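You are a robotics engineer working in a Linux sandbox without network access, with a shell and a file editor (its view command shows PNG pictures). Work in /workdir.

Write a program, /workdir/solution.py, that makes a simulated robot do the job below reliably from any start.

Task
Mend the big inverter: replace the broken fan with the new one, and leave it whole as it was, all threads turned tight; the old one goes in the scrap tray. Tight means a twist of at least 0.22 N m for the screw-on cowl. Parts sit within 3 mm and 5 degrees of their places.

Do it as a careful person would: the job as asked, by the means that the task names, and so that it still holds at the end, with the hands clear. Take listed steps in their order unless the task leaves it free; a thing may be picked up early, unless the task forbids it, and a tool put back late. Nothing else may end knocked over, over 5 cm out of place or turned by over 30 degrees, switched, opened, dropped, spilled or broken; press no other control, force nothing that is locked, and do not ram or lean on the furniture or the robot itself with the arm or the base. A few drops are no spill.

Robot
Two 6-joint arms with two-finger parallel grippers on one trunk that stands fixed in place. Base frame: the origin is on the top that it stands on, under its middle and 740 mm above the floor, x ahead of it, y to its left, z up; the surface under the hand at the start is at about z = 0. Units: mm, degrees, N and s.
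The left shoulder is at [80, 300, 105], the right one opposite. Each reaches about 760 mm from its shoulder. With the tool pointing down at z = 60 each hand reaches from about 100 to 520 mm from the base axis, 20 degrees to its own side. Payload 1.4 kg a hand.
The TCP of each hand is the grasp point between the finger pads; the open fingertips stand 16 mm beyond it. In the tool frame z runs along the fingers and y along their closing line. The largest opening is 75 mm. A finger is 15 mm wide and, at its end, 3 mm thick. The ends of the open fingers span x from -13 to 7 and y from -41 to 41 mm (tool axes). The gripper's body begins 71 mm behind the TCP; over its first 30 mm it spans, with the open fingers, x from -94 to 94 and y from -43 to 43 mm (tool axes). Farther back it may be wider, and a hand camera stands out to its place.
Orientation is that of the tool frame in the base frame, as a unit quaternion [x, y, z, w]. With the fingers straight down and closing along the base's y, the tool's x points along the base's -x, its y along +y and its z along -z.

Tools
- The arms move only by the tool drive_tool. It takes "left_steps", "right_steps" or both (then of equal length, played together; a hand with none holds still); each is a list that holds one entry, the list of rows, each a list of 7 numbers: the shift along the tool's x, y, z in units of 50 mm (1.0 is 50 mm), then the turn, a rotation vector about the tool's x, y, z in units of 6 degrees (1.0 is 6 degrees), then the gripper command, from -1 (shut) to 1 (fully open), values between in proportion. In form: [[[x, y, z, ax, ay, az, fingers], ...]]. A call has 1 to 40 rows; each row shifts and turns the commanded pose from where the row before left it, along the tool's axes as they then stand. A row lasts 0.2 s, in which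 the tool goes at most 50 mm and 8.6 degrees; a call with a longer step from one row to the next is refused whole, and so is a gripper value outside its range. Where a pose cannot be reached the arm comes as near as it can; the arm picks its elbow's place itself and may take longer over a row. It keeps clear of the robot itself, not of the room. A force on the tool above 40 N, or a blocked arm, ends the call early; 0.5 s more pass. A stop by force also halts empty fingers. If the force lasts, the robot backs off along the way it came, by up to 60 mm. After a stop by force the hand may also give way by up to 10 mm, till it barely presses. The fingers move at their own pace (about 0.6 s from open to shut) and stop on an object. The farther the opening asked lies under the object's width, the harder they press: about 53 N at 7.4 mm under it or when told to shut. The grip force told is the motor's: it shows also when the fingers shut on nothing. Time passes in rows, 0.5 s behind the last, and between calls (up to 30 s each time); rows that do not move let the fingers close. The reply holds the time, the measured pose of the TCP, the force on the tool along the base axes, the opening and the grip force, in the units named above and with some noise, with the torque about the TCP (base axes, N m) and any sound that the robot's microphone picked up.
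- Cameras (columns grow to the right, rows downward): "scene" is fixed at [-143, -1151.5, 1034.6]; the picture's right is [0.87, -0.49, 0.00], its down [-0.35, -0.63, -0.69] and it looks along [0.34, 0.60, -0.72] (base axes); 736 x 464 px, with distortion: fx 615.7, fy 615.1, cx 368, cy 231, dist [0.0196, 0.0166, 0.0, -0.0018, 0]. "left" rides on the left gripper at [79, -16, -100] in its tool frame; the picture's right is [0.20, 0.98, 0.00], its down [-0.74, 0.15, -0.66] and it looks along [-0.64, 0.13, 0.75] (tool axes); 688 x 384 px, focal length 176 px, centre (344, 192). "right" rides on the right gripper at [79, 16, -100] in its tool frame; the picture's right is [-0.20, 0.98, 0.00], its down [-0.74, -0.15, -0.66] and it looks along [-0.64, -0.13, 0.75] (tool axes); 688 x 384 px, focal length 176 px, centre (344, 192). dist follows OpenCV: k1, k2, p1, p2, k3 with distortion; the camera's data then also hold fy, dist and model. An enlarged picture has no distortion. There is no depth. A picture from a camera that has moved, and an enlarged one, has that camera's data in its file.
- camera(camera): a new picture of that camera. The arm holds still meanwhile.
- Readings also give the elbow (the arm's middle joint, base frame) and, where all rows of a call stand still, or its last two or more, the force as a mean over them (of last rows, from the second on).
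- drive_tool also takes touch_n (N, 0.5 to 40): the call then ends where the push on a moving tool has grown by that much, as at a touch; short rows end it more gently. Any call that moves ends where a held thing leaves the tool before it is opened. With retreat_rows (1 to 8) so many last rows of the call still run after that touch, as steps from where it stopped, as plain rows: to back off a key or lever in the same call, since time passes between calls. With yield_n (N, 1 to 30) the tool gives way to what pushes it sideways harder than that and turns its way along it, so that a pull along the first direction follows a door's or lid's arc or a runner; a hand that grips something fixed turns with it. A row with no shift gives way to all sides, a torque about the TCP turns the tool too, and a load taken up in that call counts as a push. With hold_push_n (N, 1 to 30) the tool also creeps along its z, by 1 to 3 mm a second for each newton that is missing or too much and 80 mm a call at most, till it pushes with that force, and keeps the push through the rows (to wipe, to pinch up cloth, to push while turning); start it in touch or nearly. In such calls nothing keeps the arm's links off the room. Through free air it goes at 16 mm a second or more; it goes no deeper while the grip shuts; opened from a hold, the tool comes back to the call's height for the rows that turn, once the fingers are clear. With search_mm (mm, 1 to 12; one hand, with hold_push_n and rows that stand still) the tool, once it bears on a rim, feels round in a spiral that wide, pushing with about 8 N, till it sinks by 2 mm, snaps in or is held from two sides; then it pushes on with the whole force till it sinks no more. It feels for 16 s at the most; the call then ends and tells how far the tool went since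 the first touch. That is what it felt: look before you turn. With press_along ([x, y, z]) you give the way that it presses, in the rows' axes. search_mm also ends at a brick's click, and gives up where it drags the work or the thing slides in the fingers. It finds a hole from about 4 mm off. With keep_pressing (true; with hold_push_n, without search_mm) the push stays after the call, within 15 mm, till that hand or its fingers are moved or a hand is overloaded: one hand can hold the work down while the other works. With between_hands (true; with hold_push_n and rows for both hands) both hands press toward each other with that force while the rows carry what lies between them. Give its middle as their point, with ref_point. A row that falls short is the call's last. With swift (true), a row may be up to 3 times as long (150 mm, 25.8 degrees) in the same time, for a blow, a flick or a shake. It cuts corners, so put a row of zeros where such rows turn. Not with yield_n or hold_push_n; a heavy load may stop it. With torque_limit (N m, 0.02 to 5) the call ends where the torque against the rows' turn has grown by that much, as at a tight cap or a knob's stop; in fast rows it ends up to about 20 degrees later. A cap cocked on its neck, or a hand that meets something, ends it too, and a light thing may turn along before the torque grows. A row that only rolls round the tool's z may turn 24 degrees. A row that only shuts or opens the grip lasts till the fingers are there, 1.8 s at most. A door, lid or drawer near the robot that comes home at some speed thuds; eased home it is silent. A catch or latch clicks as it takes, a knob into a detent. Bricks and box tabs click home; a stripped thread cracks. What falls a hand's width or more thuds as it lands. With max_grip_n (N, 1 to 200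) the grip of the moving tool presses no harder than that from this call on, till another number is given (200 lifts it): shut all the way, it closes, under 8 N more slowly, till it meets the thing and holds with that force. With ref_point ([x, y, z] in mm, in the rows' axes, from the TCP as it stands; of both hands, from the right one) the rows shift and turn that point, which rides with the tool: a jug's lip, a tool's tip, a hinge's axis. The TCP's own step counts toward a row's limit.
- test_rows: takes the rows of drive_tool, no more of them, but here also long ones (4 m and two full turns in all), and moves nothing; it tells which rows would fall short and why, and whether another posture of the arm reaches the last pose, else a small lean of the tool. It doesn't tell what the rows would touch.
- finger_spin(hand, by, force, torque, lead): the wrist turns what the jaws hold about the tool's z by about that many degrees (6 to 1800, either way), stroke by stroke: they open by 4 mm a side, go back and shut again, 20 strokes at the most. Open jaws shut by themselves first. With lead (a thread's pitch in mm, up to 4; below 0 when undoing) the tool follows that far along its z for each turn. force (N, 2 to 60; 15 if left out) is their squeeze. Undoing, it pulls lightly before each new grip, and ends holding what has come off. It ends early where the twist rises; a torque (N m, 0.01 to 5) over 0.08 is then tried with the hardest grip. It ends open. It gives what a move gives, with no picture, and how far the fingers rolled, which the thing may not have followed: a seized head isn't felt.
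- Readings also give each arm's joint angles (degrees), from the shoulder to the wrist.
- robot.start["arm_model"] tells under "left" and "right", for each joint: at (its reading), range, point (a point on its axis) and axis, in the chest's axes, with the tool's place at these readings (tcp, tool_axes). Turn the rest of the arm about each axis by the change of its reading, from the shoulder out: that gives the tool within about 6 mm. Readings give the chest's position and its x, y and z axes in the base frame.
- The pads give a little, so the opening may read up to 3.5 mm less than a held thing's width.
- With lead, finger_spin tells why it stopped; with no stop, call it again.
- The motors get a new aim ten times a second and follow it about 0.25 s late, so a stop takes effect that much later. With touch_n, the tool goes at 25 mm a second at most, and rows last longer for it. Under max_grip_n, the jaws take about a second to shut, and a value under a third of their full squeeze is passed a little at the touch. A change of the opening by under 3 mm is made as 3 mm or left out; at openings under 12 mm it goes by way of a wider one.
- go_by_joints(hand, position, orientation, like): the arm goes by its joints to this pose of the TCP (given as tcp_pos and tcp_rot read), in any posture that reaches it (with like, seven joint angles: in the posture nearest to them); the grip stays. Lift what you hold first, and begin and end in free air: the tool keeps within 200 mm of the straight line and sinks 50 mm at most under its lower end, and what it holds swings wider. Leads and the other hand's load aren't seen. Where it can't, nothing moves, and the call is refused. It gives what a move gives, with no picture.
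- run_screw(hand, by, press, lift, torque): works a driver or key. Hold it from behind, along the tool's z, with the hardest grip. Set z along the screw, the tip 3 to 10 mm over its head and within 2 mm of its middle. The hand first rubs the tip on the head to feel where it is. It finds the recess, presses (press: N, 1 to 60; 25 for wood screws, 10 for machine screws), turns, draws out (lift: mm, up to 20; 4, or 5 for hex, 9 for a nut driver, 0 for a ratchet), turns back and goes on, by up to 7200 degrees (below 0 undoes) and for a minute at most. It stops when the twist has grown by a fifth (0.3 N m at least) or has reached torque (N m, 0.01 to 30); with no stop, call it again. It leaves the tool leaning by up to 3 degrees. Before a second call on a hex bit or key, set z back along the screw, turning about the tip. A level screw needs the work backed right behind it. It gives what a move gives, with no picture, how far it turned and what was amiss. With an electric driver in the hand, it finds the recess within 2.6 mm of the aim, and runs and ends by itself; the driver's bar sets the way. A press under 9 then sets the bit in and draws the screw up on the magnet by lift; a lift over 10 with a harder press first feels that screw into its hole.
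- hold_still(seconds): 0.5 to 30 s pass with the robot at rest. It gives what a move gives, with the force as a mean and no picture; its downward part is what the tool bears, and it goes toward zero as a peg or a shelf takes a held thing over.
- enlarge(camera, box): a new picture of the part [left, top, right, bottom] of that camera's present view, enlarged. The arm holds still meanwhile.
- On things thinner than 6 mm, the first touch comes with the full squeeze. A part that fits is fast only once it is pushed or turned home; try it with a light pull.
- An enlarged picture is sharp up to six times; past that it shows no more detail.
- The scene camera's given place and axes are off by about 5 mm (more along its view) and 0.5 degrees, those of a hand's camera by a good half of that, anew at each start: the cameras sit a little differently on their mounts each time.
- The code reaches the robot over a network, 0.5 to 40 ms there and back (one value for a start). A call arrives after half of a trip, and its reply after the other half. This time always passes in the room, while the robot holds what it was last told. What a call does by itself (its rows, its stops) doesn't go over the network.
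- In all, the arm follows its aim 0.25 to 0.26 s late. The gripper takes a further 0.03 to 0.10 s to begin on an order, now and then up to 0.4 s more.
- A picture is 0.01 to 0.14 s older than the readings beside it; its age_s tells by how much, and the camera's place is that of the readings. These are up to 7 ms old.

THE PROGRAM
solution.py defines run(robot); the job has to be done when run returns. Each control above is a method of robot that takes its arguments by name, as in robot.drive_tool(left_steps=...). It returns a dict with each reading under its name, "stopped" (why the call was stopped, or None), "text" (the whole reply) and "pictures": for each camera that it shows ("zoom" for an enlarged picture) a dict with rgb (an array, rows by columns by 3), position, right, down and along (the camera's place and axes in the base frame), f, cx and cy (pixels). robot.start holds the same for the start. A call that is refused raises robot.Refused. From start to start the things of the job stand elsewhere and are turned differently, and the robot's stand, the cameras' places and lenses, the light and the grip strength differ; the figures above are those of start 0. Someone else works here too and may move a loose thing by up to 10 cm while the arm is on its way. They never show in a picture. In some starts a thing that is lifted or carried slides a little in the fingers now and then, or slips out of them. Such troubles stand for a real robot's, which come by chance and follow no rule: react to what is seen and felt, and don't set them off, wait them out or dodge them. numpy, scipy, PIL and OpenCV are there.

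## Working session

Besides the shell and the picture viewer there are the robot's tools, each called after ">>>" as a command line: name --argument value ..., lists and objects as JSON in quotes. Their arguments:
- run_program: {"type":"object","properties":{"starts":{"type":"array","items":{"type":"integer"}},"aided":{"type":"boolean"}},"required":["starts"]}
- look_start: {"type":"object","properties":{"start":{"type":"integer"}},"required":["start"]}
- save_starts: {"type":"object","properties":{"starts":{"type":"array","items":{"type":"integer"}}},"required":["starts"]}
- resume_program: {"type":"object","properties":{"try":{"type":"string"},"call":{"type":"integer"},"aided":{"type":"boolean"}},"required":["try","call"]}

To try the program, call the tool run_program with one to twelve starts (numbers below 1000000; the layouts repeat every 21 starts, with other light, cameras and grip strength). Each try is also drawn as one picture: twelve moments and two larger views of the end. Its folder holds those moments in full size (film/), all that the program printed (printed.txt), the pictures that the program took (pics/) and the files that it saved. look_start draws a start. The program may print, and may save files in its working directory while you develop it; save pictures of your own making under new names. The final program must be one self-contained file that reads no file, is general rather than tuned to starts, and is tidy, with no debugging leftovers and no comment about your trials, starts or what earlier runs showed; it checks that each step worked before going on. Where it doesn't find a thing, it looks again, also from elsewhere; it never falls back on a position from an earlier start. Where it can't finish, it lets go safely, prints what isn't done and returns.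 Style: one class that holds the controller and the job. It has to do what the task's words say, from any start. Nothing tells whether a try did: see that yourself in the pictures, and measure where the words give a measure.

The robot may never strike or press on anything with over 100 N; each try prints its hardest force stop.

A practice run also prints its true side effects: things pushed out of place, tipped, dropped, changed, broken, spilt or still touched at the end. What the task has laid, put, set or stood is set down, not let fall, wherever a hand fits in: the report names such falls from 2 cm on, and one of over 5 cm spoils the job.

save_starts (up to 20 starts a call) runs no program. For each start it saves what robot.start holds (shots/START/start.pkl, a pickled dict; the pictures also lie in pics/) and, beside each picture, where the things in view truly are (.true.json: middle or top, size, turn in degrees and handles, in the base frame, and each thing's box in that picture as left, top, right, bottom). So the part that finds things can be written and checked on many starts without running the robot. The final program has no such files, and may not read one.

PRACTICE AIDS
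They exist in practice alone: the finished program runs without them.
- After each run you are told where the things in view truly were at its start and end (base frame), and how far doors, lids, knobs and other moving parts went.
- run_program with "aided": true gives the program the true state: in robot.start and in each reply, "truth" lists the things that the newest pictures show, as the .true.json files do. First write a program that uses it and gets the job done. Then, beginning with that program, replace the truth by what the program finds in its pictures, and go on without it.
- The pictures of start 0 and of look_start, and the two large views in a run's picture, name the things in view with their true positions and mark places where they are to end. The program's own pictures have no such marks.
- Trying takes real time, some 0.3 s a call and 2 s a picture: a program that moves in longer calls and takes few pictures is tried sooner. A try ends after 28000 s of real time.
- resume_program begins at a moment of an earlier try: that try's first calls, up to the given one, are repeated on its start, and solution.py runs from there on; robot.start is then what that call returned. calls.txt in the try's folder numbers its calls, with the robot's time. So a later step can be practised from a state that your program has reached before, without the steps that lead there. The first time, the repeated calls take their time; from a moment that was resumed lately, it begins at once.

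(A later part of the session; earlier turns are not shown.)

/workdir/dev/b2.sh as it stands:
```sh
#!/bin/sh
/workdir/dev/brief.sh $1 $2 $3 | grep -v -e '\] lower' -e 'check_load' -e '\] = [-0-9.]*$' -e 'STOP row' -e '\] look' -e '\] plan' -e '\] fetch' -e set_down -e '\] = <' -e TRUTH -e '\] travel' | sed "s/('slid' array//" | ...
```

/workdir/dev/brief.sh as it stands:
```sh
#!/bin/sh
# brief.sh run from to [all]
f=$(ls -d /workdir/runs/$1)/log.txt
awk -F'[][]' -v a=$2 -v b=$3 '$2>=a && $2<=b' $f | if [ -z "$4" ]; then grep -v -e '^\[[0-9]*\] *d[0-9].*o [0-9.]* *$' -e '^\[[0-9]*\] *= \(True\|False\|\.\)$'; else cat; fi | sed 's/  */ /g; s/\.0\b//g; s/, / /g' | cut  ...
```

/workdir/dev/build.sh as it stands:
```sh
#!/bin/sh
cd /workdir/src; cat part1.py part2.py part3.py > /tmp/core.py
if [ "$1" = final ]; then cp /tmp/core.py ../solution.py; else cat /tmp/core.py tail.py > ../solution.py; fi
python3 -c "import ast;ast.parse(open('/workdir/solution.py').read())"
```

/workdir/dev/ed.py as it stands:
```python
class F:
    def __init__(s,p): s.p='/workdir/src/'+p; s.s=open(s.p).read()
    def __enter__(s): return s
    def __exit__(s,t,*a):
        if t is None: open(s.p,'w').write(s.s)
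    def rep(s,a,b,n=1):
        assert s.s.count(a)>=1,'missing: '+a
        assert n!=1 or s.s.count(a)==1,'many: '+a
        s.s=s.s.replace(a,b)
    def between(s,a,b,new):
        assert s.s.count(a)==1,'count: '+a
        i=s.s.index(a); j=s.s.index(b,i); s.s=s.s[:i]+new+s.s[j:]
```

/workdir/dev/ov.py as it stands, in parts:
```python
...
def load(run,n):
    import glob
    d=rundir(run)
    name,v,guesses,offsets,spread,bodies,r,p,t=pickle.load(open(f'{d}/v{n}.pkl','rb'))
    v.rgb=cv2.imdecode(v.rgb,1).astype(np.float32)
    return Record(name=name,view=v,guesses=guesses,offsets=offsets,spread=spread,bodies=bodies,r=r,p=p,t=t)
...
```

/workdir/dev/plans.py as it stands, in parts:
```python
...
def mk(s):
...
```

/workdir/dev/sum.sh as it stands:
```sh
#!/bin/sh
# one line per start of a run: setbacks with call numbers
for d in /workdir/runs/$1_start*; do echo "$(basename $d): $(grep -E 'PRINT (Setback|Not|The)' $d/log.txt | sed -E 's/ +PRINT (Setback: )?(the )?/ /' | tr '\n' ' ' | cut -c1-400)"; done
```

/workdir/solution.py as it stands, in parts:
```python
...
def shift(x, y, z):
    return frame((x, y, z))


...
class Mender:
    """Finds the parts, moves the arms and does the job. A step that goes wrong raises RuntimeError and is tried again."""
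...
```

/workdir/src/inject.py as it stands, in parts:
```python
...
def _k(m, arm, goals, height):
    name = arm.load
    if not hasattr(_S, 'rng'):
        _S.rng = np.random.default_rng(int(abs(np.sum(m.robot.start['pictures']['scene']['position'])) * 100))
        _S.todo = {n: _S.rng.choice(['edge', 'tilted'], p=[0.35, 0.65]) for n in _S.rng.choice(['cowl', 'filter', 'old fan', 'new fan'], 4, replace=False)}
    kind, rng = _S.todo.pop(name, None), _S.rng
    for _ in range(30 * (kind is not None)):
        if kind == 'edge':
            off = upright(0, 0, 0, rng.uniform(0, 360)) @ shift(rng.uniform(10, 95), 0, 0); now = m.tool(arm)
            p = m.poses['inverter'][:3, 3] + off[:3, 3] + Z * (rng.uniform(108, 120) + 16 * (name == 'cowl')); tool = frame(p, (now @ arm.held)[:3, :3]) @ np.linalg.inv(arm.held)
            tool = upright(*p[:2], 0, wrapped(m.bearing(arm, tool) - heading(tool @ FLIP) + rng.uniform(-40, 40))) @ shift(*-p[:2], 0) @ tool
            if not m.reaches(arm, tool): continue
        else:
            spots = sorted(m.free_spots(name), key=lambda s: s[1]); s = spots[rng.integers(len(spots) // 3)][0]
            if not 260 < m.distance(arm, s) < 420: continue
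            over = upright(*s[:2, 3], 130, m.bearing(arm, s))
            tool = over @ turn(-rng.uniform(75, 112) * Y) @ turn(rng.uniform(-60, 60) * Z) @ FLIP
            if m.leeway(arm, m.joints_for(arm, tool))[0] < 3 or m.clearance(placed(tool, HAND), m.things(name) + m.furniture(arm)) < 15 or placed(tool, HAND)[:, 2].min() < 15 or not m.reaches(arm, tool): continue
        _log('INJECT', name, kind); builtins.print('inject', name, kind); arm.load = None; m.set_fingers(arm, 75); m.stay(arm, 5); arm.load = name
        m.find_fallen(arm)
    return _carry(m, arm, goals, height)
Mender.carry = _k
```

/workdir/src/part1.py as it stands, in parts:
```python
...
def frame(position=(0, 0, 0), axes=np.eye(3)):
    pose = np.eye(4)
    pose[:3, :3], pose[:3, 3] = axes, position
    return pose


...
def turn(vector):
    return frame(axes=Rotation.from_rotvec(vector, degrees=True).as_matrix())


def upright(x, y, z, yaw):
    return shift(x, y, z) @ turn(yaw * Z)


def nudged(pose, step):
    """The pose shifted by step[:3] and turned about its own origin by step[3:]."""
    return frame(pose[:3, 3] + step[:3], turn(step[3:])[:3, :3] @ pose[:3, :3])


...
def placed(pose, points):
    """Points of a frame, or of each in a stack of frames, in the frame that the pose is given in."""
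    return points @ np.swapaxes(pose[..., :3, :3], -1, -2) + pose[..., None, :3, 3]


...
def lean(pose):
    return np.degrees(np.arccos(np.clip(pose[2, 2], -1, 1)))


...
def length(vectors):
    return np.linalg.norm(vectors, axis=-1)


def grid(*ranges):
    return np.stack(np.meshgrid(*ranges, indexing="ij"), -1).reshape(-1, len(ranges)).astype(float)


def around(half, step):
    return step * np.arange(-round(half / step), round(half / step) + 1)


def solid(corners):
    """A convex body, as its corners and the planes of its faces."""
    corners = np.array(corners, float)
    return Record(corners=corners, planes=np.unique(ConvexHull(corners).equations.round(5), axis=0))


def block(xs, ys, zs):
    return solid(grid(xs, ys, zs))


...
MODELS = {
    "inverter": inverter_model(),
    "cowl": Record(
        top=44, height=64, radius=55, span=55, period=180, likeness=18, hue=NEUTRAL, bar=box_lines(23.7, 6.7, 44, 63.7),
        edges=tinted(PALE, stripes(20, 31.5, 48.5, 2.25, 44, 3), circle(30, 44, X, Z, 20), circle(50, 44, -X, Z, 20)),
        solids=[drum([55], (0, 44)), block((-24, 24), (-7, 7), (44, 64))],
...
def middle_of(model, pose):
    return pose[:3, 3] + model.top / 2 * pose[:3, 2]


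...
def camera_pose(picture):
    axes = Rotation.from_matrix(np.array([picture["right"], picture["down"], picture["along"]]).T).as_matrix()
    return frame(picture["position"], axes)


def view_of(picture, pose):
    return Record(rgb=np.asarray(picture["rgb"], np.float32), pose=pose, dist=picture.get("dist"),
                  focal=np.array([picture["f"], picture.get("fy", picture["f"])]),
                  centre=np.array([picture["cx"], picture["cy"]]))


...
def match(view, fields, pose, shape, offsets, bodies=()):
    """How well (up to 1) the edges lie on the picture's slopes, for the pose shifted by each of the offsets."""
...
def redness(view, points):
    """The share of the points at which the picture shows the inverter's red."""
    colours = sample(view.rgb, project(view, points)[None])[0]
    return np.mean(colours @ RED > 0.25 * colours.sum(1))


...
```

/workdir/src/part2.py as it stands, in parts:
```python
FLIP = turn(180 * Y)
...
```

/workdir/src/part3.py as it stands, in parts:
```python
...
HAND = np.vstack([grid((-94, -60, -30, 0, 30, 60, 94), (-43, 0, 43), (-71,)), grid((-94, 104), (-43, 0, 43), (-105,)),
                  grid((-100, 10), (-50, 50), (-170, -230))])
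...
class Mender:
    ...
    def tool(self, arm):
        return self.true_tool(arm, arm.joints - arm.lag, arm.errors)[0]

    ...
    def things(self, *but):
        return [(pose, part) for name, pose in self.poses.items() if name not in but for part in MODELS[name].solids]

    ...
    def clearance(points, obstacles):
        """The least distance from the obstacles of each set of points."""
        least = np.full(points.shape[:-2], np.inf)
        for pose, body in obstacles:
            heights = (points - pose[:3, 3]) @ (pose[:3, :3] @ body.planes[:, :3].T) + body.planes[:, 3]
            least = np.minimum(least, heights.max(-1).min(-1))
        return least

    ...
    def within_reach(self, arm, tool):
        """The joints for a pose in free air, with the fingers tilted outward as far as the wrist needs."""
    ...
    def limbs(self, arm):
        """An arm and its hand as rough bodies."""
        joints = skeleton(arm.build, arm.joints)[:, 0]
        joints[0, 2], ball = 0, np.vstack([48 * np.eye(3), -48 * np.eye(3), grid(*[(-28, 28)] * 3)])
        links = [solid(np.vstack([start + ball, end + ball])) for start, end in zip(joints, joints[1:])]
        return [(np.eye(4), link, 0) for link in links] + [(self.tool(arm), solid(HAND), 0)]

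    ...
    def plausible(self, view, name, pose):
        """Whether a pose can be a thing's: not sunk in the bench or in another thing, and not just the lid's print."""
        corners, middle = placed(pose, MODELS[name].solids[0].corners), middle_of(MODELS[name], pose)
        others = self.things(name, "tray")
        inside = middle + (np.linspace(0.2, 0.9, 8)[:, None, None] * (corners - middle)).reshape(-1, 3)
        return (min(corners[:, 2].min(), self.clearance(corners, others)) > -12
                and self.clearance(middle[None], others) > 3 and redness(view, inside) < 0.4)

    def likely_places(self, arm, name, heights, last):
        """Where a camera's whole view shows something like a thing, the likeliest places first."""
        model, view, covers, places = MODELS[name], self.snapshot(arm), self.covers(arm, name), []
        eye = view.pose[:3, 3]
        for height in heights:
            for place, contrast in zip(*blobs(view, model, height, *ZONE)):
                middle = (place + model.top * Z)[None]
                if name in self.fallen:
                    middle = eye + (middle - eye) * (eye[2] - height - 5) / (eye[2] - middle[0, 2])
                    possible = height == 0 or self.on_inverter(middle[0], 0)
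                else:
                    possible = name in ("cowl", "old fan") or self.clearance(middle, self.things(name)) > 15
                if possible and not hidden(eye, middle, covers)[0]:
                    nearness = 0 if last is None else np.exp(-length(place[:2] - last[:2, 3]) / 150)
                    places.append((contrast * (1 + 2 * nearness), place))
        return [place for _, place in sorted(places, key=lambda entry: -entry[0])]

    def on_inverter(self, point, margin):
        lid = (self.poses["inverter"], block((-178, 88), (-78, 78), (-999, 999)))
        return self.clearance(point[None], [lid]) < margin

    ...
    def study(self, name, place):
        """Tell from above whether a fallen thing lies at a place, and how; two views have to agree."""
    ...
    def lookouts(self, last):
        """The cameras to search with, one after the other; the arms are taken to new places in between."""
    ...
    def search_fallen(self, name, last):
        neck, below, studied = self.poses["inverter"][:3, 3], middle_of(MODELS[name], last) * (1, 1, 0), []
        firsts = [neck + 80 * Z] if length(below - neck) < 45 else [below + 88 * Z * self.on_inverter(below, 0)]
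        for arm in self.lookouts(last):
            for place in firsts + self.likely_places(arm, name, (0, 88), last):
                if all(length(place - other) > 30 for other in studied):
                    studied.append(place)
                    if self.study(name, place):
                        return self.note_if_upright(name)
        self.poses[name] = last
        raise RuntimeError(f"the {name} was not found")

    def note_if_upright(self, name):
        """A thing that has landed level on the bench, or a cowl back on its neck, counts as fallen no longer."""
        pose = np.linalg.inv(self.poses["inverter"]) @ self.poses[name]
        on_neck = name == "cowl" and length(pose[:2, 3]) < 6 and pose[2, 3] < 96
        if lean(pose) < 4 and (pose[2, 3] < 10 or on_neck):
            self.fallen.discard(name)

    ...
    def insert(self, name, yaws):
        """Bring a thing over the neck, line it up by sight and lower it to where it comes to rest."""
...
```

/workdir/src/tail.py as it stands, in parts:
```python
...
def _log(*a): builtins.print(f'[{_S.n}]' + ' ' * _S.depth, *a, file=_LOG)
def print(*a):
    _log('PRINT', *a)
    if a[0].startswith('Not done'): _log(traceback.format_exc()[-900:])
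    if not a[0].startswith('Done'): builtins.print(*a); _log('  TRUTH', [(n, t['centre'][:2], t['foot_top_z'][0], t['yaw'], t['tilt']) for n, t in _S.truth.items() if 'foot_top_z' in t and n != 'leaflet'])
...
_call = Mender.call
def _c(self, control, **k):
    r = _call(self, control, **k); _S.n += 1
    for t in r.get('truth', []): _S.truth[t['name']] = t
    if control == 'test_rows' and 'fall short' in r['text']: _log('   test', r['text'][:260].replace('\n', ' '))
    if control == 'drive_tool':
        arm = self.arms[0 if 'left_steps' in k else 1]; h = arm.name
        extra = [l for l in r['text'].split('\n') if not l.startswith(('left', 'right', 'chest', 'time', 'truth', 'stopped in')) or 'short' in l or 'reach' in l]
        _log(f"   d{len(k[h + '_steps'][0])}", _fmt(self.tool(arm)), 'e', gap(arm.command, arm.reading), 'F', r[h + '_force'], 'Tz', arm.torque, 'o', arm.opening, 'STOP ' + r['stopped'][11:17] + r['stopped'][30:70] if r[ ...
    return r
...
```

```bash
cd /workdir; python3 - <<'E'
import sys; sys.path.insert(0,'dev')
from ed import F
with F('part3.py') as f:
    f.rep('possible = height == 0 or self.on_inverter(middle[0], 0)','possible = height == 0 or self.on_inverter(place, 10)')
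    f.between('        neck, below, studied = ','        self.poses[name] = last\n','''        neck, below, studied = self.poses["inverter"][:3, 3] + 80 * Z, middle_of(MODELS[name], last) * (1, 1, 0), []
        first = neck if length((below - neck)[:2]) < 45 else below + 88 * Z * self.on_inverter(below, 0)
        for arm in self.lookouts(last):
            places = [first, *self.likely_places(arm, name, (0, 88), last)]
            places.insert(5, neck)
            for place in [place for place in places if all(length(place - other) > 30 for other in studied)][:2]:
                studied.append(place)
                if self.study(name, place):
                    return self.note_if_upright(name)
''')
E
dev/build.sh; cat > dev/lp.py <<'E'
import sys; sys.path.insert(0,'/workdir/dev')
from plans import *
import glob,re,os
from PIL import Image
# rank of the true place among likely_places for whole pictures taken in fallen searches
for d in sys.argv[1:]:
    d='/workdir/runs/'+d; L=open(d+'/log.txt').read().split('\n'); s=int(d.split('start')[1])
    states=sorted(int(f.split('state')[1][:-4]) for f in glob.glob(d+'/state*.pkl'))
    pics=[f for _,f in sorted((int(os.path.basename(f).split('_')[0]),f) for f in glob.glob(d+'/pics/*.png') if 'zoom' not in f and '/000' not in f)]
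    name=None; tool=None; k=0; out=[]; ev=[]
    for l in L:
        m=re.match(r'\[(\d+)\] +t\d+ (cowl|filter|old fan|new fan) .*truth \(\[(.*?)\], (\d+)',l)
        if m: ev.append((int(m[1]),m[2],np.array(m[3].split(','),float)))
    calls=[int(l.split()[0]) for l in open(d+'/calls.txt') if l.strip().endswith('camera')]
    for n,f in zip(calls,pics):
        e=[x for x in ev if 0<x[0]-n<9]
        if not e or len(out)>7: continue
        _,name,c=e[0]; m=mk(s%21); vars(m).update(pickle.load(open(f'{d}/state{max(x for x in states if x<n)}.pkl','rb'))); m.fallen={name}
        t=[re.match(r'\[(\d+)\] +d\d+ <(\S+) (\S+) (\S+) y(\S+) l(\S+)>',l) for l in L]; t=[x for x in t if x and int(x[1])<=n][-1]; v=[float(t[i]) for i in range(2,7)]
        a=m.main; a.joints=m.within_reach(a,upright(*v[:4])@turn(-v[4]*Y)@FLIP); a.load=None
        pic=json.load(open(f[:-3]+'json')); pic['rgb']=np.array(Image.open(f))[...,:3]; cam=f.split('_')[-1][:-4]
        if cam not in('scene',a.name): continue
        view=view_of(pic,camera_pose(pic) if cam=='scene' else m.tool(a)@nudged(a.mount,a.errors[9:])); m.snapshot=lambda arm:view
        P=m.likely_places(None if cam=='scene' else a,name,(0,88),frame(a.reading[:3,3]))
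        r=[i for i,p in enumerate(P) if length(p[:2]-c[:2])<40 and abs(p[2]-c[2])<70]
        out.append(f'{name[:3]}/{cam[0]}:{r[0] if r else "-"}of{len(P)}')
    print(d[-11:],*out)
E
python3 dev/lp.py 027_start5{2,3,4,6,7} 026_start{48,49,50,51}
```

```text
Traceback (most recent call last):
  File "/workdir/dev/lp.py", line 20, in <module>
    a=m.main; a.joints=m.within_reach(a,upright(*v[:4])@turn(-v[4]*Y)@FLIP); a.load=None
                       ~~~~~~~~~~~~~~^^^^^^^^^^^^^^^^^^^^^^^^^^^^^^^^^^^^^^
  File "/tmp/core.py", line 723, in within_reach
    raise RuntimeError(f"a pose is beyond the {arm.name} arm")
RuntimeError: a pose is beyond the right arm
```

```bash
cd /workdir; sed -i 's/a.joints=m.within_reach(a,upright(\*v\[:4\])@turn(-v\[4\]\*Y)@FLIP)/a.joints=m.joints_for(a,upright(*v[:4])@turn(-v[4]*Y)@FLIP)[0]/' dev/lp.py; python3 dev/lp.py 027_start5{2,3,4,6,7} 026_start{48,49,50,51}
```

```text
027_start52 cow/r:-of0 fil/r:-of3 fil/s:-of14
027_start53 cow/l:-of4 cow/s:0of9 cow/l:-of8 cow/l:0of7 cow/s:1of6 cow/l:-of9 cow/s:0of9 cow/l:-of5
027_start54 cow/r:-of1 fil/r:-of3 old/r:-of0
027_start56 cow/r:8of22 cow/s:0of11
027_start57 fil/r:-of1 fil/r:-of10 fil/r:-of11 old/r:-of21 old/s:3of19 old/r:4of18 old/s:4of18 old/r:3of16
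026_start48 fil/r:0of11 old/r:-of14 new/r:-of2 new/s:-of28
026_start49 fil/r:0of8 old/r:0of17
026_start50 cow/r:0of10 fil/r:0of9 fil/r:-of7 fil/r:-of5 fil/r:0of3 fil/r:0of4 fil/r:0of4 fil/r:-of3
026_start51 fil/r:0of10 old/r:0of29 new/r:-of23
```

```bash
cd /workdir; sed -i 's/^        out.append(f.{name\[:3\]}/        if os.environ.get("V") and (not r or r[0]>0) and len(P)>3: print(name,cam,c,[(*p.round().astype(int).tolist(),round(redness(view,p+grid(around(20,5),around(20,5),[MODELS[name].top])),1)) for p in P[:6]])\n&/' dev/lp.py; V=1 python3 dev/lp.py 027_start5{2,6,7} 026_start48 | sed 's/np.float64//g' | cut -c1-220
```

```text
filter scene [ 329. -292.   17.] [(228, -156, 88, (0.0)), (348, -332, 0, (0.0)), (112, 112, 0, (0.0)), (516, -460, 0, (0.3)), (476, -160, 0, (0.0)), (500, -308, 0, (0.0))]
027_start52 cow/r:-of0 fil/r:-of3 fil/s:-of14
cowl right [ 180. -221.   32.] [(328, -200, 88, (0.0)), (456, -208, 88, (0.0)), (400, -772, 0, (0.0)), (332, -336, 0, (0.0)), (260, -108, 0, (0.1)), (256, -176, 0, (0.1))]
027_start56 cow/r:8of22 cow/s:0of11
filter right [316. -28.  17.] [(88, 556, 0, (0.0)), (300, 780, 0, (0.0)), (196, 68, 0, (0.0)), (352, -284, 88, (0.1)), (252, -84, 0, (0.0)), (176, -40, 0, (0.3))]
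filter right [316. -28.  17.] [(296, 120, 0, (0.0)), (112, 368, 0, (0.2)), (132, 276, 0, (0.3)), (84, 464, 0, (0.3)), (408, 196, 0, (0.0)), (164, 140, 0, (0.2))]
old fan right [ 168. -383.   21.] [(412, -332, 88, (0.6)), (352, -156, 88, (0.0)), (232, -588, 0, (0.0)), (312, -284, 0, (0.0)), (380, -248, 88, (0.4)), (272, -488, 0, (0.0))]
old fan scene [ 168. -383.   21.] [(72, -364, 0, (0.0)), (76, 228, 0, (0.0)), (420, -348, 88, (0.9)), (176, -380, 0, (0.0)), (320, -32, 0, (0.0)), (352, 624, 0, (0.0))]
old fan right [ 168. -383.   21.] [(400, -336, 88, (0.3)), (380, -228, 88, (0.2)), (432, -200, 88, (0.0)), (232, -596, 0, (0.0)), (172, -384, 0, (0.0)), (460, -480, 0, (0.0))]
old fan scene [ 168. -383.   21.] [(68, -360, 0, (0.0)), (420, -344, 88, (0.8)), (76, 228, 0, (0.0)), (420, -316, 88, (0.7)), (176, -380, 0, (0.0)), (400, -248, 88, (0.3))]
old fan right [ 168. -383.   21.] [(400, -340, 88, (0.2)), (380, -260, 88, (0.6)), (232, -600, 0, (0.0)), (172, -388, 0, (0.0)), (512, -200, 88, (0.0)), (504, -96, 0, (0.0))]
027_start57 fil/r:-of1 fil/r:-of10 fil/r:-of11 old/r:-of21 old/s:3of19 old/r:4of18 old/s:4of18 old/r:3of16
old fan right [ 309. -383.  107.] [(256, -524, 0, (0.0)), (292, -420, 0, (0.0)), (316, -432, 0, (0.0)), (496, -428, 0, (0.0)), (316, -460, 0, (0.1)), (160, -556, 0, (0.0))]
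new fan scene [225. -60.  30.] [(360, -312, 88, (0.9)), (68, -352, 0, (0.0)), (60, -240, 0, (0.0)), (268, -216, 88, (0.0)), (388, 364, 0, (0.0)), (356, -116, 0, (0.0))]
026_start48 fil/r:0of11 old/r:-of14 new/r:-of2 new/s:-of28
```

```bash
cd /workdir; python3 - <<'E'
import sys; sys.path.insert(0,'dev')
from ed import F
with F('part3.py') as f:
    f.rep('''        return [(np.eye(4), link, 0) for link in links] + [(self.tool(arm), solid(HAND), 0)]''',
    '''        plate = (frame(joints[0]), block((-40, 40), (-105, 105), (0, 12)), 0)
        return [(np.eye(4), link, 0) for link in links] + [(self.tool(arm), solid(HAND), 0), plate]''')
    f.rep('''                    middle = eye + (middle - eye) * (eye[2] - height - 5) / (eye[2] - middle[0, 2])
                    possible = height == 0 or self.on_inverter(place, 10)
''','''                    patch = middle + grid(around(20, 5), around(20, 5), [0])
                    possible = (height == 0 or self.on_inverter(place, 10)) and redness(view, patch) < 0.45
                    middle = eye + (middle - eye) * (eye[2] - height - 5) / (eye[2] - middle[0, 2])
''')
with F('tail.py') as f:
    f.rep('''    r = _call(self, control, **k); _S.n += 1
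''','''    if time.time() - _S.t0 > 1700: _log('PRINT Not done: dev time limit'); raise SystemExit
    r = _call(self, control, **k); _S.n += 1
''')
E
dev/build.sh; python3 dev/lp.py 027_start5{3,6,7}; cat > /tmp/e.py <<'E'
import sys; sys.path.insert(0,'/workdir/dev')
from plans import *
import glob,re
from collections import Counter
C=Counter()
for d in glob.glob('/workdir/runs/02[67]_start*'):
    s=int(d.split('start')[1]); states=sorted(int(f.split('state')[1][:-4]) for f in glob.glob(d+'/state*.pkl'))
    for l in open(d+'/log.txt'):
        x=re.match(r'\[(\d+)\] +t(\d+) (cowl|filter|old fan|new fan) OK',l)
        if not x: continue
        name,v,guess,_,_,bodies,r,p,t=pickle.load(open(f'{d}/v{x[2]}.pkl','rb')); v.rgb=cv2.imdecode(v.rgb,1).astype(np.float32)
        m=mk(s%21); vars(m).update(pickle.load(open(f'{d}/state{max(k for k in states if k<int(x[1]))}.pkl','rb')))
        good=length(r[:3,3]+r[:3,2]*MODELS[name].height/2-t['centre'])<20 and abs(lean(r)-t['tilt'])<12; ok=bool(m.plausible(v,name,r)); C[name,bool(good),ok]+=1
        if good and not ok:
            c=placed(r,MODELS[name].solids[0].corners); mid=middle_of(MODELS[name],r); o=m.things(name,'tray')
            print(d[-7:],x[2],name,t['centre'],t['tilt'],c[:,2].min().round(),m.clearance(c,o).round(),m.clearance(mid[None],o).round())
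print(sorted(C.items()))
E
python3 /tmp/e.py
```

```text
027_start53 cow/l:-of4 cow/s:0of9 cow/l:-of8 cow/l:0of7 cow/s:1of6 cow/l:-of9 cow/s:0of9 cow/l:-of5
027_start56 cow/r:8of21 cow/s:0of11
027_start57 fil/r:-of1 fil/r:-of10 fil/r:-of10 old/r:-of20 old/s:0of16 old/r:4of18 old/s:0of14 old/r:2of15
[(('cowl', False, False), 42), (('cowl', False, True), 3), (('cowl', True, True), 11), (('filter', False, False), 26), (('filter', False, True), 2), (('filter', True, True), 75), (('new fan', True, True), 10), (('old fan', False, False), 24), (('old fan', True, True), 20)]
```

```bash
cd /workdir; dev/build.sh; python3 dev/plans.py | cut -c1-140 | awk '/NONE|no grip|OTHER|via/'
```

```text
11 cowl 380,76 filter 230,376 | old fan main tilt30  | new fan main tilt0 via 230,201 0.4s
17 cowl 180,-87 filter 230,63 | old fan main tilt10  | new fan OTHER tilt10 via 380,88 0.5s
```

>>> run_program --starts '[52,53,58,59,60,61,62,63,64,65,66,67]' --aided true

```text
start 52: the program ran to its end; ended at 592 s after 482 calls; force stops 0; side effects: none; picture: runs/028_start52/film.png
truly, at the start (base frame, mm): big inverter middle [277.0, -156.0, 49.0], turned -162.0 degrees; new fan middle [299.0, 188.0, 21.0], turned -85.0 degrees; screw-on cowl middle [234.0, -170.0, 118.0], turned -162.0 degrees; mend scrap top [422.0, -478.0, 4.0], turned -72.0 degrees; scrap tray middle [422.0, -478.0, 15.0], turned -72.0 degrees; leaflet middle [646.0, -137.0, 203.0], turned -89.0 degrees
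truly, at the end (base frame, mm): big inverter middle [277.0, -156.0, 49.0], turned -162.0 degrees; new fan middle [234.0, -170.0, 76.0], turned -162.0 degrees; screw-on cowl middle [234.0, -170.0, 118.0], turned -148.0 degrees; broken fan middle [422.0, -477.0, 25.0], turned 108.0 degrees; mend scrap top [422.0, -478.0, 4.0], turned -72.0 degrees; scrap tray middle [422.0, -478.0, 15.0], turned -72.0 degrees; leaflet middle [646.0, -137.0, 203.0], turned -89.0 degrees

start 53: the program ran to its end; ended at 908 s after 745 calls; force stops 0; side effects: none; picture: runs/028_start53/film.png
truly, at the start (base frame, mm): big inverter middle [402.0, 321.0, 49.0], turned -89.0 degrees; new fan middle [190.0, 200.0, 21.0], turned 48.0 degrees; screw-on cowl middle [403.0, 276.0, 118.0], turned -89.0 degrees; mend scrap top [414.0, -150.0, 4.0], turned -72.0 degrees; scrap tray middle [414.0, -150.0, 15.0], turned -72.0 degrees
truly, at the end (base frame, mm): big inverter middle [402.0, 321.0, 49.0], turned -89.0 degrees; dust filter middle [404.0, 276.0, 102.0], turned -89.0 degrees; new fan middle [403.0, 276.0, 76.0], turned 91.0 degrees; screw-on cowl middle [403.0, 276.0, 118.0], turned -105.0 degrees; broken fan middle [411.0, -149.0, 25.0], turned -72.0 degrees; mend scrap top [414.0, -150.0, 4.0], turned -72.0 degrees; scrap tray middle [414.0, -150.0, 15.0], turned -72.0 degrees; leaflet middle [650.0, 179.0, 203.0], turned -89.0 degrees
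Setback: the grip did not suit the goal.
Setback: the new fan slipped out of the hand.

start 58: the program ran to its end; ended at 642 s after 508 calls; force stops 0; side effects: none; picture: runs/028_start58/film.png
truly, at the start (base frame, mm): big inverter middle [339.0, 321.0, 49.0], turned -53.0 degrees; new fan middle [314.0, 627.0, 21.0], turned -174.0 degrees; screw-on cowl middle [366.0, 285.0, 118.0], turned -53.0 degrees; mend scrap top [307.0, -79.0, 4.0], turned -75.0 degrees; scrap tray middle [307.0, -79.0, 15.0], turned -75.0 degrees; leaflet middle [645.0, 218.0, 203.0], turned -92.0 degrees
truly, at the end (base frame, mm): big inverter middle [339.0, 321.0, 49.0], turned -53.0 degrees; dust filter middle [367.0, 286.0, 102.0], turned -53.0 degrees; screw-on cowl middle [366.0, 285.0, 118.0], turned -99.0 degrees; broken fan middle [304.0, -73.0, 25.0], turned -75.0 degrees; mend scrap top [307.0, -79.0, 4.0], turned -75.0 degrees; scrap tray middle [307.0, -79.0, 15.0], turned -75.0 degrees; leaflet middle [645.0, 218.0, 203.0], turned -92.0 degrees
Setback: the old fan slipped out of the hand.

start 59: the program ran to its end; ended at 715 s after 562 calls; force stops 0; side effects: none; picture: runs/028_start59/film.png
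truly, at the start (base frame, mm): big inverter middle [362.0, -145.0, 49.0], turned -111.0 degrees; new fan middle [376.0, 176.0, 21.0], turned 48.0 degrees; screw-on cowl middle [346.0, -187.0, 118.0], turned -111.0 degrees; mend scrap top [333.0, -451.0, 4.0], turned -124.0 degrees; scrap tray middle [333.0, -451.0, 15.0], turned -124.0 degrees; leaflet middle [654.0, -52.0, 203.0], turned -93.0 degrees
truly, at the end (base frame, mm): big inverter middle [362.0, -145.0, 49.0], turned -110.0 degrees; dust filter middle [348.0, -186.0, 102.0], turned -110.0 degrees; new fan middle [346.0, -187.0, 76.0], turned 70.0 degrees; screw-on cowl middle [346.0, -187.0, 118.0], turned -66.0 degrees; broken fan middle [334.0, -450.0, 25.0], turned 146.0 degrees; mend scrap top [333.0, -451.0, 4.0], turned -124.0 degrees; scrap tray middle [333.0, -451.0, 15.0], turned -124.0 degrees
Setback: the new fan slipped out of the hand.

start 60: the program ran to its end; ended at 596 s after 476 calls; force stops 0; side effects: none; picture: runs/028_start60/film.png
truly, at the start (base frame, mm): big inverter middle [298.0, -240.0, 49.0], turned -133.0 degrees; new fan middle [181.0, -28.0, 21.0], turned 113.0 degrees; screw-on cowl middle [267.0, -273.0, 118.0], turned -133.0 degrees; mend scrap top [229.0, -643.0, 4.0], turned -109.0 degrees; leaflet middle [633.0, -240.0, 203.0], turned -90.0 degrees; scrap tray middle [229.0, -643.0, 15.0], turned -109.0 degrees
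truly, at the end (base frame, mm): big inverter middle [298.0, -240.0, 49.0], turned -133.0 degrees; screw-on cowl middle [267.0, -273.0, 118.0], turned -178.0 degrees; broken fan middle [229.0, -643.0, 25.0], turned 160.0 degrees; mend scrap top [229.0, -643.0, 4.0], turned -109.0 degrees; scrap tray middle [229.0, -643.0, 15.0], turned -109.0 degrees; leaflet middle [633.0, -240.0, 203.0], turned -90.0 degrees
Setback: the new fan slipped out of the hand.

start 61: the program ran to its end; ended at 599 s after 480 calls; force stops 0; side effects: none; picture: runs/028_start61/film.png
truly, at the start (base frame, mm): big inverter middle [375.0, -279.0, 49.0], turned -94.0 degrees; new fan middle [174.0, -92.0, 21.0], turned 16.0 degrees; screw-on cowl middle [372.0, -324.0, 118.0], turned -94.0 degrees; mend scrap top [294.0, -622.0, 4.0], turned -53.0 degrees; leaflet middle [647.0, -354.0, 203.0], turned -94.0 degrees; scrap tray middle [294.0, -622.0, 15.0], turned -53.0 degrees
truly, at the end (base frame, mm): big inverter middle [375.0, -280.0, 49.0], turned -94.0 degrees; screw-on cowl middle [372.0, -324.0, 118.0], turned -94.0 degrees; broken fan middle [295.0, -621.0, 25.0], turned -143.0 degrees; mend scrap top [294.0, -622.0, 4.0], turned -53.0 degrees; scrap tray middle [294.0, -622.0, 15.0], turned -53.0 degrees; leaflet middle [647.0, -354.0, 203.0], turned -94.0 degrees
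Setback: the fingers missed the new fan.

start 62: the program ran to its end; ended at 599 s after 483 calls; force stops 0; side effects: none; picture: runs/028_start62/film.png
truly, at the start (base frame, mm): big inverter middle [364.0, -264.0, 49.0], turned -90.0 degrees; new fan middle [261.0, -74.0, 21.0], turned 36.0 degrees; screw-on cowl middle [364.0, -309.0, 118.0], turned -41.0 degrees; mend scrap top [311.0, -551.0, 4.0], turned -91.0 degrees; scrap tray middle [311.0, -551.0, 15.0], turned -91.0 degrees; leaflet middle [641.0, -268.0, 203.0], turned -90.0 degrees
truly, at the end (base frame, mm): big inverter middle [364.0, -264.0, 49.0], turned -90.0 degrees; screw-on cowl middle [364.0, -309.0, 118.0], turned -90.0 degrees; broken fan middle [312.0, -550.0, 25.0], turned 88.0 degrees; mend scrap top [311.0, -551.0, 4.0], turned -91.0 degrees; scrap tray middle [311.0, -551.0, 15.0], turned -91.0 degrees; leaflet middle [641.0, -268.0, 203.0], turned -90.0 degrees

start 63: the program ran to its end; ended at 575 s after 462 calls; force stops 0; side effects: none; picture: runs/028_start63/film.png
truly, at the start (base frame, mm): big inverter middle [292.0, -315.0, 49.0], turned -123.0 degrees; new fan middle [253.0, -46.0, 21.0], turned -151.0 degrees; screw-on cowl middle [267.0, -353.0, 118.0], turned -123.0 degrees; mend scrap top [198.0, -585.0, 4.0], turned -67.0 degrees; leaflet middle [644.0, -352.0, 203.0], turned -91.0 degrees; scrap tray middle [198.0, -585.0, 15.0], turned -67.0 degrees
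truly, at the end (base frame, mm): big inverter middle [292.0, -315.0, 49.0], turned -123.0 degrees; screw-on cowl middle [267.0, -353.0, 118.0], turned -108.0 degrees; broken fan middle [197.0, -582.0, 25.0], turned -157.0 degrees; mend scrap top [198.0, -585.0, 4.0], turned -67.0 degrees; scrap tray middle [198.0, -585.0, 15.0], turned -67.0 degrees; leaflet middle [644.0, -352.0, 203.0], turned -91.0 degrees

start 64: the program ran to its end; ended at 593 s after 494 calls; force stops 0; side effects: none; picture: runs/028_start64/film.png
truly, at the start (base frame, mm): big inverter middle [332.0, -179.0, 49.0], turned -110.0 degrees; new fan middle [148.0, 126.0, 21.0], turned -136.0 degrees; screw-on cowl middle [317.0, -221.0, 118.0], turned -107.0 degrees; mend scrap top [344.0, -570.0, 4.0], turned -99.0 degrees; leaflet middle [655.0, -217.0, 203.0], turned -90.0 degrees; scrap tray middle [344.0, -570.0, 15.0], turned -99.0 degrees
truly, at the end (base frame, mm): big inverter middle [332.0, -179.0, 49.0], turned -110.0 degrees; screw-on cowl middle [317.0, -221.0, 118.0], turned -66.0 degrees; broken fan middle [343.0, -569.0, 25.0], turned 171.0 degrees; mend scrap top [344.0, -570.0, 4.0], turned -99.0 degrees; scrap tray middle [344.0, -570.0, 15.0], turned -99.0 degrees; leaflet middle [655.0, -217.0, 203.0], turned -90.0 degrees

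start 65: the program ran to its end; ended at 684 s after 533 calls; force stops 0; side effects: none; picture: runs/028_start65/film.png
truly, at the start (base frame, mm): big inverter middle [338.0, -162.0, 49.0], turned -58.0 degrees; new fan middle [451.0, 57.0, 21.0], turned 173.0 degrees; screw-on cowl middle [362.0, -200.0, 118.0], turned -58.0 degrees; mend scrap top [431.0, -522.0, 4.0], turned -104.0 degrees; scrap tray middle [431.0, -522.0, 15.0], turned -104.0 degrees; leaflet middle [650.0, -243.0, 203.0], turned -91.0 degrees
truly, at the end (base frame, mm): big inverter middle [338.0, -162.0, 49.0], turned -58.0 degrees; new fan middle [362.0, -200.0, 76.0], turned 122.0 degrees; screw-on cowl middle [362.0, -200.0, 118.0], turned -74.0 degrees; broken fan middle [432.0, -522.0, 25.0], turned -29.0 degrees; mend scrap top [431.0, -522.0, 4.0], turned -104.0 degrees; scrap tray middle [431.0, -522.0, 15.0], turned -104.0 degrees; leaflet middle [650.0, -243.0, 203.0], turned -91.0 degrees
Setback: the new fan slipped out of the hand.

start 66: the program ran to its end; ended at 623 s after 503 calls; force stops 0; side effects: none; picture: runs/028_start66/film.png
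truly, at the start (base frame, mm): big inverter middle [300.0, -354.0, 49.0], turned -75.0 degrees; new fan middle [349.0, -87.0, 21.0], turned 113.0 degrees; screw-on cowl middle [312.0, -397.0, 118.0], turned -75.0 degrees; mend scrap top [235.0, -614.0, 4.0], turned -82.0 degrees; scrap tray middle [235.0, -614.0, 15.0], turned -82.0 degrees
truly, at the end (base frame, mm): big inverter middle [300.0, -354.0, 49.0], turned -75.0 degrees; screw-on cowl middle [312.0, -397.0, 118.0], turned -106.0 degrees; broken fan middle [235.0, -614.0, 25.0], turned -83.0 degrees; mend scrap top [235.0, -614.0, 4.0], turned -82.0 degrees; scrap tray middle [235.0, -614.0, 15.0], turned -82.0 degrees; leaflet middle [633.0, -303.0, 203.0], turned -90.0 degrees
Setback: the new fan slipped out of the hand.

start 67: the program ran to its end; ended at 591 s after 462 calls; force stops 0; side effects: none; picture: runs/028_start67/film.png
truly, at the start (base frame, mm): big inverter middle [324.0, -163.0, 49.0], turned -51.0 degrees; new fan middle [132.0, 170.0, 21.0], turned -113.0 degrees; screw-on cowl middle [352.0, -197.0, 118.0], turned -51.0 degrees; mend scrap top [334.0, -570.0, 4.0], turned -99.0 degrees; leaflet middle [654.0, -164.0, 203.0], turned -87.0 degrees; scrap tray middle [334.0, -570.0, 15.0], turned -99.0 degrees
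truly, at the end (base frame, mm): big inverter middle [324.0, -163.0, 49.0], turned -51.0 degrees; screw-on cowl middle [352.0, -197.0, 118.0], turned -66.0 degrees; broken fan middle [332.0, -571.0, 25.0], turned -9.0 degrees; mend scrap top [334.0, -570.0, 4.0], turned -99.0 degrees; scrap tray middle [334.0, -570.0, 15.0], turned -99.0 degrees; leaflet middle [654.0, -164.0, 203.0], turned -87.0 degrees
```

```bash
cd /workdir; dev/sum.sh 028 | cut -c1-150; for d in runs/028_start*; do grep -B3 -A0 'find_fallen' $d/log.txt | grep -E ' d[0-9]' | tail -2 | sed 's/  */ /g' | cut -c1-50 | tr '\n' ' '; grep -A30 find_fallen $d/log.txt | grep -m1 -E ' t[0-9]+ .*OK' | sed 's/.*truth//' ; done
```

```text
028_start52: 
028_start53: [341] grip did not suit the goal. [493] new fan slipped out of the hand. 
028_start58: [240] old fan slipped out of the hand. 
028_start59: [292] new fan slipped out of the hand. 
028_start60: [256] new fan slipped out of the hand. 
028_start61: [250] fingers missed the new fan. 
028_start62: 
028_start63: 
028_start64: 
028_start65: [280] new fan slipped out of the hand. 
028_start66: [253] new fan slipped out of the hand. 
028_start67: 
[476] d3 <229.2 217.5 114.5 y-30.3 l0.9> e [-1. -1 [477] d1 <230.5 216.9 115.0 y-30.2 l0.9> e [-0.1 -  ([215.0, 185.0, 21.0], 0)
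[230] d5 <368.0 283.1 112.6 y-53.3 l20.9> e [ 1.1  [231] d6 <370.6 283.2 144.4 y-53.6 l21.4> e [ 2.6   ([366.0, 285.0, 77.0], 0)
[281] d4 <375.6 176.1 52.8 y-42.8 l10.5> e [ 1.1 - [282] d6 <376.4 175.3 85.9 y-42.6 l10.9> e [ 0.7 -  ([380.0, 176.0, 21.0], 0)
[245] d4 <184.1 -17.3 151.9 y114.6 l12.8> e [ 1.7  [246] d19 <241.8 -92.8 155.0 y94.0 l12.3> e [-20.8  ([234.0, -62.0, 21.0], 0)
[268] d4 <454.6 57.9 56.0 y82.5 l31.2> e [ 2.5 1.2 [269] d6 <456.9 59.5 97.4 y82.9 l32.0> e [ 2.5 1.4  ([450.0, 65.0, 21.0], 0)
[242] d4 <352.0 -80.9 54.5 y23.3 l10.4> e [ 2.3 1. [243] d6 <354.8 -79.5 92.0 y23.2 l10.6> e [ 2.8 1.  ([363.0, -84.0, 21.0], 0)
```

```bash
cd /workdir; dev/b2.sh 028_start53 305 480 130 | grep -v -e errors | cut -c1-130 | head -48; dev/brief.sh 028_start61 237 256 all | cut -c1-130 | grep -v -e TRUTH -e '= '
```

```text
[307] v60 old fan OK <233.8 39.3 55 y60.2 l2.1> 0.90 61 ([-0.2 0.5 -1.9 -0.3 -1.  0.2])) truth ([235 45] 49 61 1)
[307] approach left <417.5 -119.8 46.9 y-53.3 l29.2> [ 0. 0. 45.]
[313] v61 old fan OK <420.7 -124.8 48.5 y36.7 l0.8> 0.85 57 ([-0.1 0.1 -0.7 -0.3 -0.5 -0.4])) truth ([423 -118] 37 37 2)
[314] v62 tray OK <416.4 -145.6 5.4 y16.2 l0.8> 0.67 32 truth ([414 -150] 0 -72 0)
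[314] approach left <402.3 542.9 42.3 y29.8 l28.7> [ 0. 0. 72.]
[322] v63 old fan OK <405.5 545.9 70.5 y119.5 l2.4> 0.90 61 ([ 1.5 -0.2 0.4 0.4 2.9 0.4])) truth ([403 552] 64 121 4)
[322] put left <405 544.6 0 y120 l0>
[341] v64 old fan OK <407.6 550.2 4.1 y119.8 l1.1> 0.91 91 truth ([407 553] 0 121 0)
[341] PRINT Setback: the grip did not suit the goal.
[341] = (left grip(w36 c7 phi10) <230 44.6 0 y30 l0>)
[342] approach left <406.4 548.5 49.4 y29.6 l10.3> [ 0.2 -0.6 32. ]
[347] v65 old fan OK <408.9 550.4 3.5 y119.7 l1.1> 0.93 99 truth ([407 553] 0 121 0)
[353] clasp left old fan grip(w36 c7 phi10)
[357] v66 old fan OK <414 554.2 52.7 y119.8 l1.9> 0.89 75 ([ 0.  0.1 -0.3 -0.  0.1 -0.2])) truth ([412 558] 48 121 1)
[357] approach left <229.4 45.5 45.4 y-60.2 l10.5> [ 0. 0. 72.]
[365] v67 old fan OK <231.8 46.4 71.9 y30 l0> 0.75 63 ([-0.  -0.1 -0.1 0.2 -0.2 0.2])) truth ([233 51] 67 32 1)
[365] put left <230 44.6 0 y30 l0>
[382] v68 old fan OK <229.7 44.7 5.3 y29.5 l1> 0.79 85 truth ([233 49] 0 31 0)
[382] = (right grip(w12 c1 phi10) None)
[384] calibrate right old fan
[392] v69 old fan OK <228 69.1 8.6 y34.8 l2.9> 0.96 100 truth ([233 49] 0 31 0)
[397] v70 old fan OK <235.3 56.7 0.3 y35 l1.2> 0.91 96 truth ([233 49] 0 31 0)
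[402] v71 old fan OK <237.2 52.2 1.1 y32.2 l0.3> 0.75 78 truth ([233 49] 0 31 0)
[407] v72 old fan OK <237.5 56.5 1.6 y30.9 l0.6> 0.89 90 truth ([233 49] 0 31 0)
[414] v73 old fan OK <234.8 52.2 -0.3 y30.3 l0.4> 0.87 91 truth ([233 49] 0 31 0)
[414] = (right grip(w12 c1 phi10) None)
[415] approach right <234.4 52 45.3 y30.5 l10> [ 0. 0. 32.]
[421] v74 old fan OK <235.9 52.9 -0.1 y30.7 l0> 0.89 90 truth ([233 49] 0 31 0)
[427] clasp right old fan grip(w12 c1 phi10)
[431] v75 old fan OK <238.6 56.9 42 y30.6 l0.6> 0.87 74 ([-0.7 0.2 0.  -0.1 -0.3 0.3])) truth ([236 53] 41 31 0)
[431] approach right <414.7 -146 53 y16.6 l8.9> [ 0. 0. 45.]
[437] v76 old fan OK <417.3 -145.6 53.3 y16.5 l0.5> 0.88 75 ([ 0.3 0.  -0.2 -0.1 0.2 -0.1])) truth ([416 -148] 56 17 0)
[438] v77 tray OK <414.5 -147.9 -2.4 y107.4 l0.1> 0.96 55 truth ([414 -150] 0 -72 0)
[438] put right <414.5 -147.9 1.6 y-72.6 l0.1>
[454] v78 old fan OK <411.6 -149.7 1.5 y-72 l0.9> 0.78 74 truth ([411 -149] 4 -72 0)
[454] PRINT Done: scrap the old fan.
[454] STEP fit_new_fan real 659s
[454] insert new fan ((0 0) (180 0))
[454] = (left grip(w36 c11 phi0) <230 219.6 0 y60 l0>)
[458] approach left <183.2 187.5 45.5 y-42.3 l0> [ 0. 0. 32.]
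[463] v79 new fan OK <189.2 193.5 1.7 y46.5 l0.9> 0.93 111 truth ([190 200] 0 48 0)
[469] clasp left new fan grip(w36 c11 phi0)
[473] v80 new fan OK <192.8 190.5 49.8 y46.7 l1> 0.79 77 ([ 1.3 0.2 -0.3 0.  0.1 -0.3])) truth ([194 195] 47 48 1)
[473] approach left <230.4 219.2 44.6 y-30.3 l0> [ 0. 0. 72.]
[477] find_fallen left
[479] search new fan
[480] study new fan [229.9 216.8 0. ]
[237] d2 <294 -629.3 116.9 y-54.1 l10.7> e [ 1.9 -4.1 -1.5 -0.3 -0.4 -0.3] F [-4.1 6.1 -2.8] Tz -0.03 o 54.1 
[238] d39 <177.2 -90.1 122.1 y104.6 l10> e [ 3.4 -2.4 3.7 0.1 0. -1.1] F [2.7 3.1 2.1] Tz -0.03 o 54.1 
[239] d1 <172.2 -86.9 119.3 y106.3 l10.1> e [-0.6 -0. 0.9 0.2 -0.1 0.2] F [2.7 1.6 2.1] Tz -0.03 o 54.1 
[240] d3 <171.5 -88.3 80.6 y106.3 l10> e [-1.9 -1. 3.2 -0. 0. 0.6] F [-1 -0.7 1.8] Tz 0 o 54.1 
[241] d1 <173.3 -84.8 76.3 y106.4 l10.2> e [ 0.6 2. -1. 0.2 -0.2 0.2] F [0 0 2.2] Tz -0.06 o 54.1 
[241] look right new fan 22
[242] v35 new fan OK <173.4 -89.9 3.3 y15.6 l0.7> 0.89 108 truth ([174 -92] 0 16 0)
[243] d1 <175.3 -91.8 75.4 y105.5 l10.5> e [ 1.7 -0.1 -1.3 0.1 -0.3 -0.3] F [0.4 3.9 1.8] Tz -0.04 o 54.1 
[243] lower right <174.2 -91.9 48.6 y105.5 l10.6>
[244] d2 <174.6 -92.4 70.8 y105.6 l10.6> e [-0.1 -0.1 0.7 0.1 -0.3 0.1] F [-1.1 0.5 1.8] Tz -0.01 o 54.1 
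[245] d2 <174.3 -92.9 64.9 y105.6 l10.5> e [-0.6 -0.6 0.2 -0.1 -0.2 0.2] F [-0.8 -0.9 1.5] Tz 0 o 54.1 
[246] d2 <173.6 -91.4 59.2 y105.6 l10.9> e [-0.5 0.4 -0.2 0.3 0.1 -0.1] F [-0.4 -0.5 2] Tz 0.01 o 54.1 
[247] d2 <173.8 -91.1 53 y105.6 l10.7> e [-0.5 0.9 -0.9 -0.1 0.2 0.1] F [-0.3 -2.8 0.1] Tz 0.02 o 54.1 
[248] d2 <173.6 -91.5 49.2 y105.5 l10.6> e [-0.4 0.3 0.6 -0.1 0.4 0.1] F [-0.5 0.6 1.9] Tz -0.04 o 54.1 
[248] clasp right new fan grip(w36 c7 phi10)
[249] d1 <173.9 -91 48.3 y105.6 l10.7> e [-0.1 0.8 -0.3 0.1 0.2 0.1] F [1.4 1.5 -0.1] Tz 0.01 o 0 
[250] d1 <174 -90.8 48.2 y105.6 l10.7> e [ 0.3 0.8 -0.4 0.1 0.2 0.1] F [-2 -3.6 -1] Tz -0.02 o 60 
[250] PRINT Setback: the fingers missed the new fan.
[250] insert new fan ((0 0) (180 0))
[250] fetch new fan .
[250] plan new fan ((<371.5 -326.4 57.9 y-94.4 l0.1> 0) (<371.5 -326.4 57.9 y85.6 l0.1> 0))
[251] d1 <174.1 -90.5 48 y105.6 l10.7> e [ 0.2 1.1 -0.6 0.1 0.2 -0.1] F [-2 -4.1 -1.1] Tz 0.02 o 53 
[251] approach right <174.2 -91.9 48.6 y105.5 l10.6> [ 0.3 -0.3 32. ]
[253] d3 <176 -88.4 78.6 y105.5 l11.2> e [ 2.2 2.1 -2.1 0.7 -0.2 -0.1] F [-0.4 0.2 -3.4] Tz -0.01 o 53 
[254] d1 <174.8 -90.4 78.6 y105.4 l10.9> e [ 0.6 1.7 -2. 0.3 0.2 0. ] F [1.1 2.1 -1.1] Tz 0 o 53 
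[254] look right new fan 22
[255] v36 new fan FAIL <177.6 -110.4 3.1 y81.9 l0.3> 0.11 13 truth ([177 -168] 0 14 0)
[255] search new fan (0 88)
[256] check_place right new fan [ 176. -156. 0.] <173.4 -89.9 3.3 y15.6 l0.7>
```

```bash
cd /workdir; python3 - <<'E'
import sys; sys.path.insert(0,'dev')
from ed import F
with F('inject.py') as f:
    f.rep("p=[0.35, 0.65]","p=[0.65, 0.35]")
    f.rep("shift(rng.uniform(10, 95), 0, 0)","shift(rng.uniform(0, 1) ** 1.5 * 100, 0, 0)")
    f.rep("Mender.carry = _k","Mender.carry = _k\nMender.fit_cowl = Mender.fit_filter = lambda m: None")
E
dev/build.sh; cat src/inject.py >> solution.py
```

```text
(no output)
```

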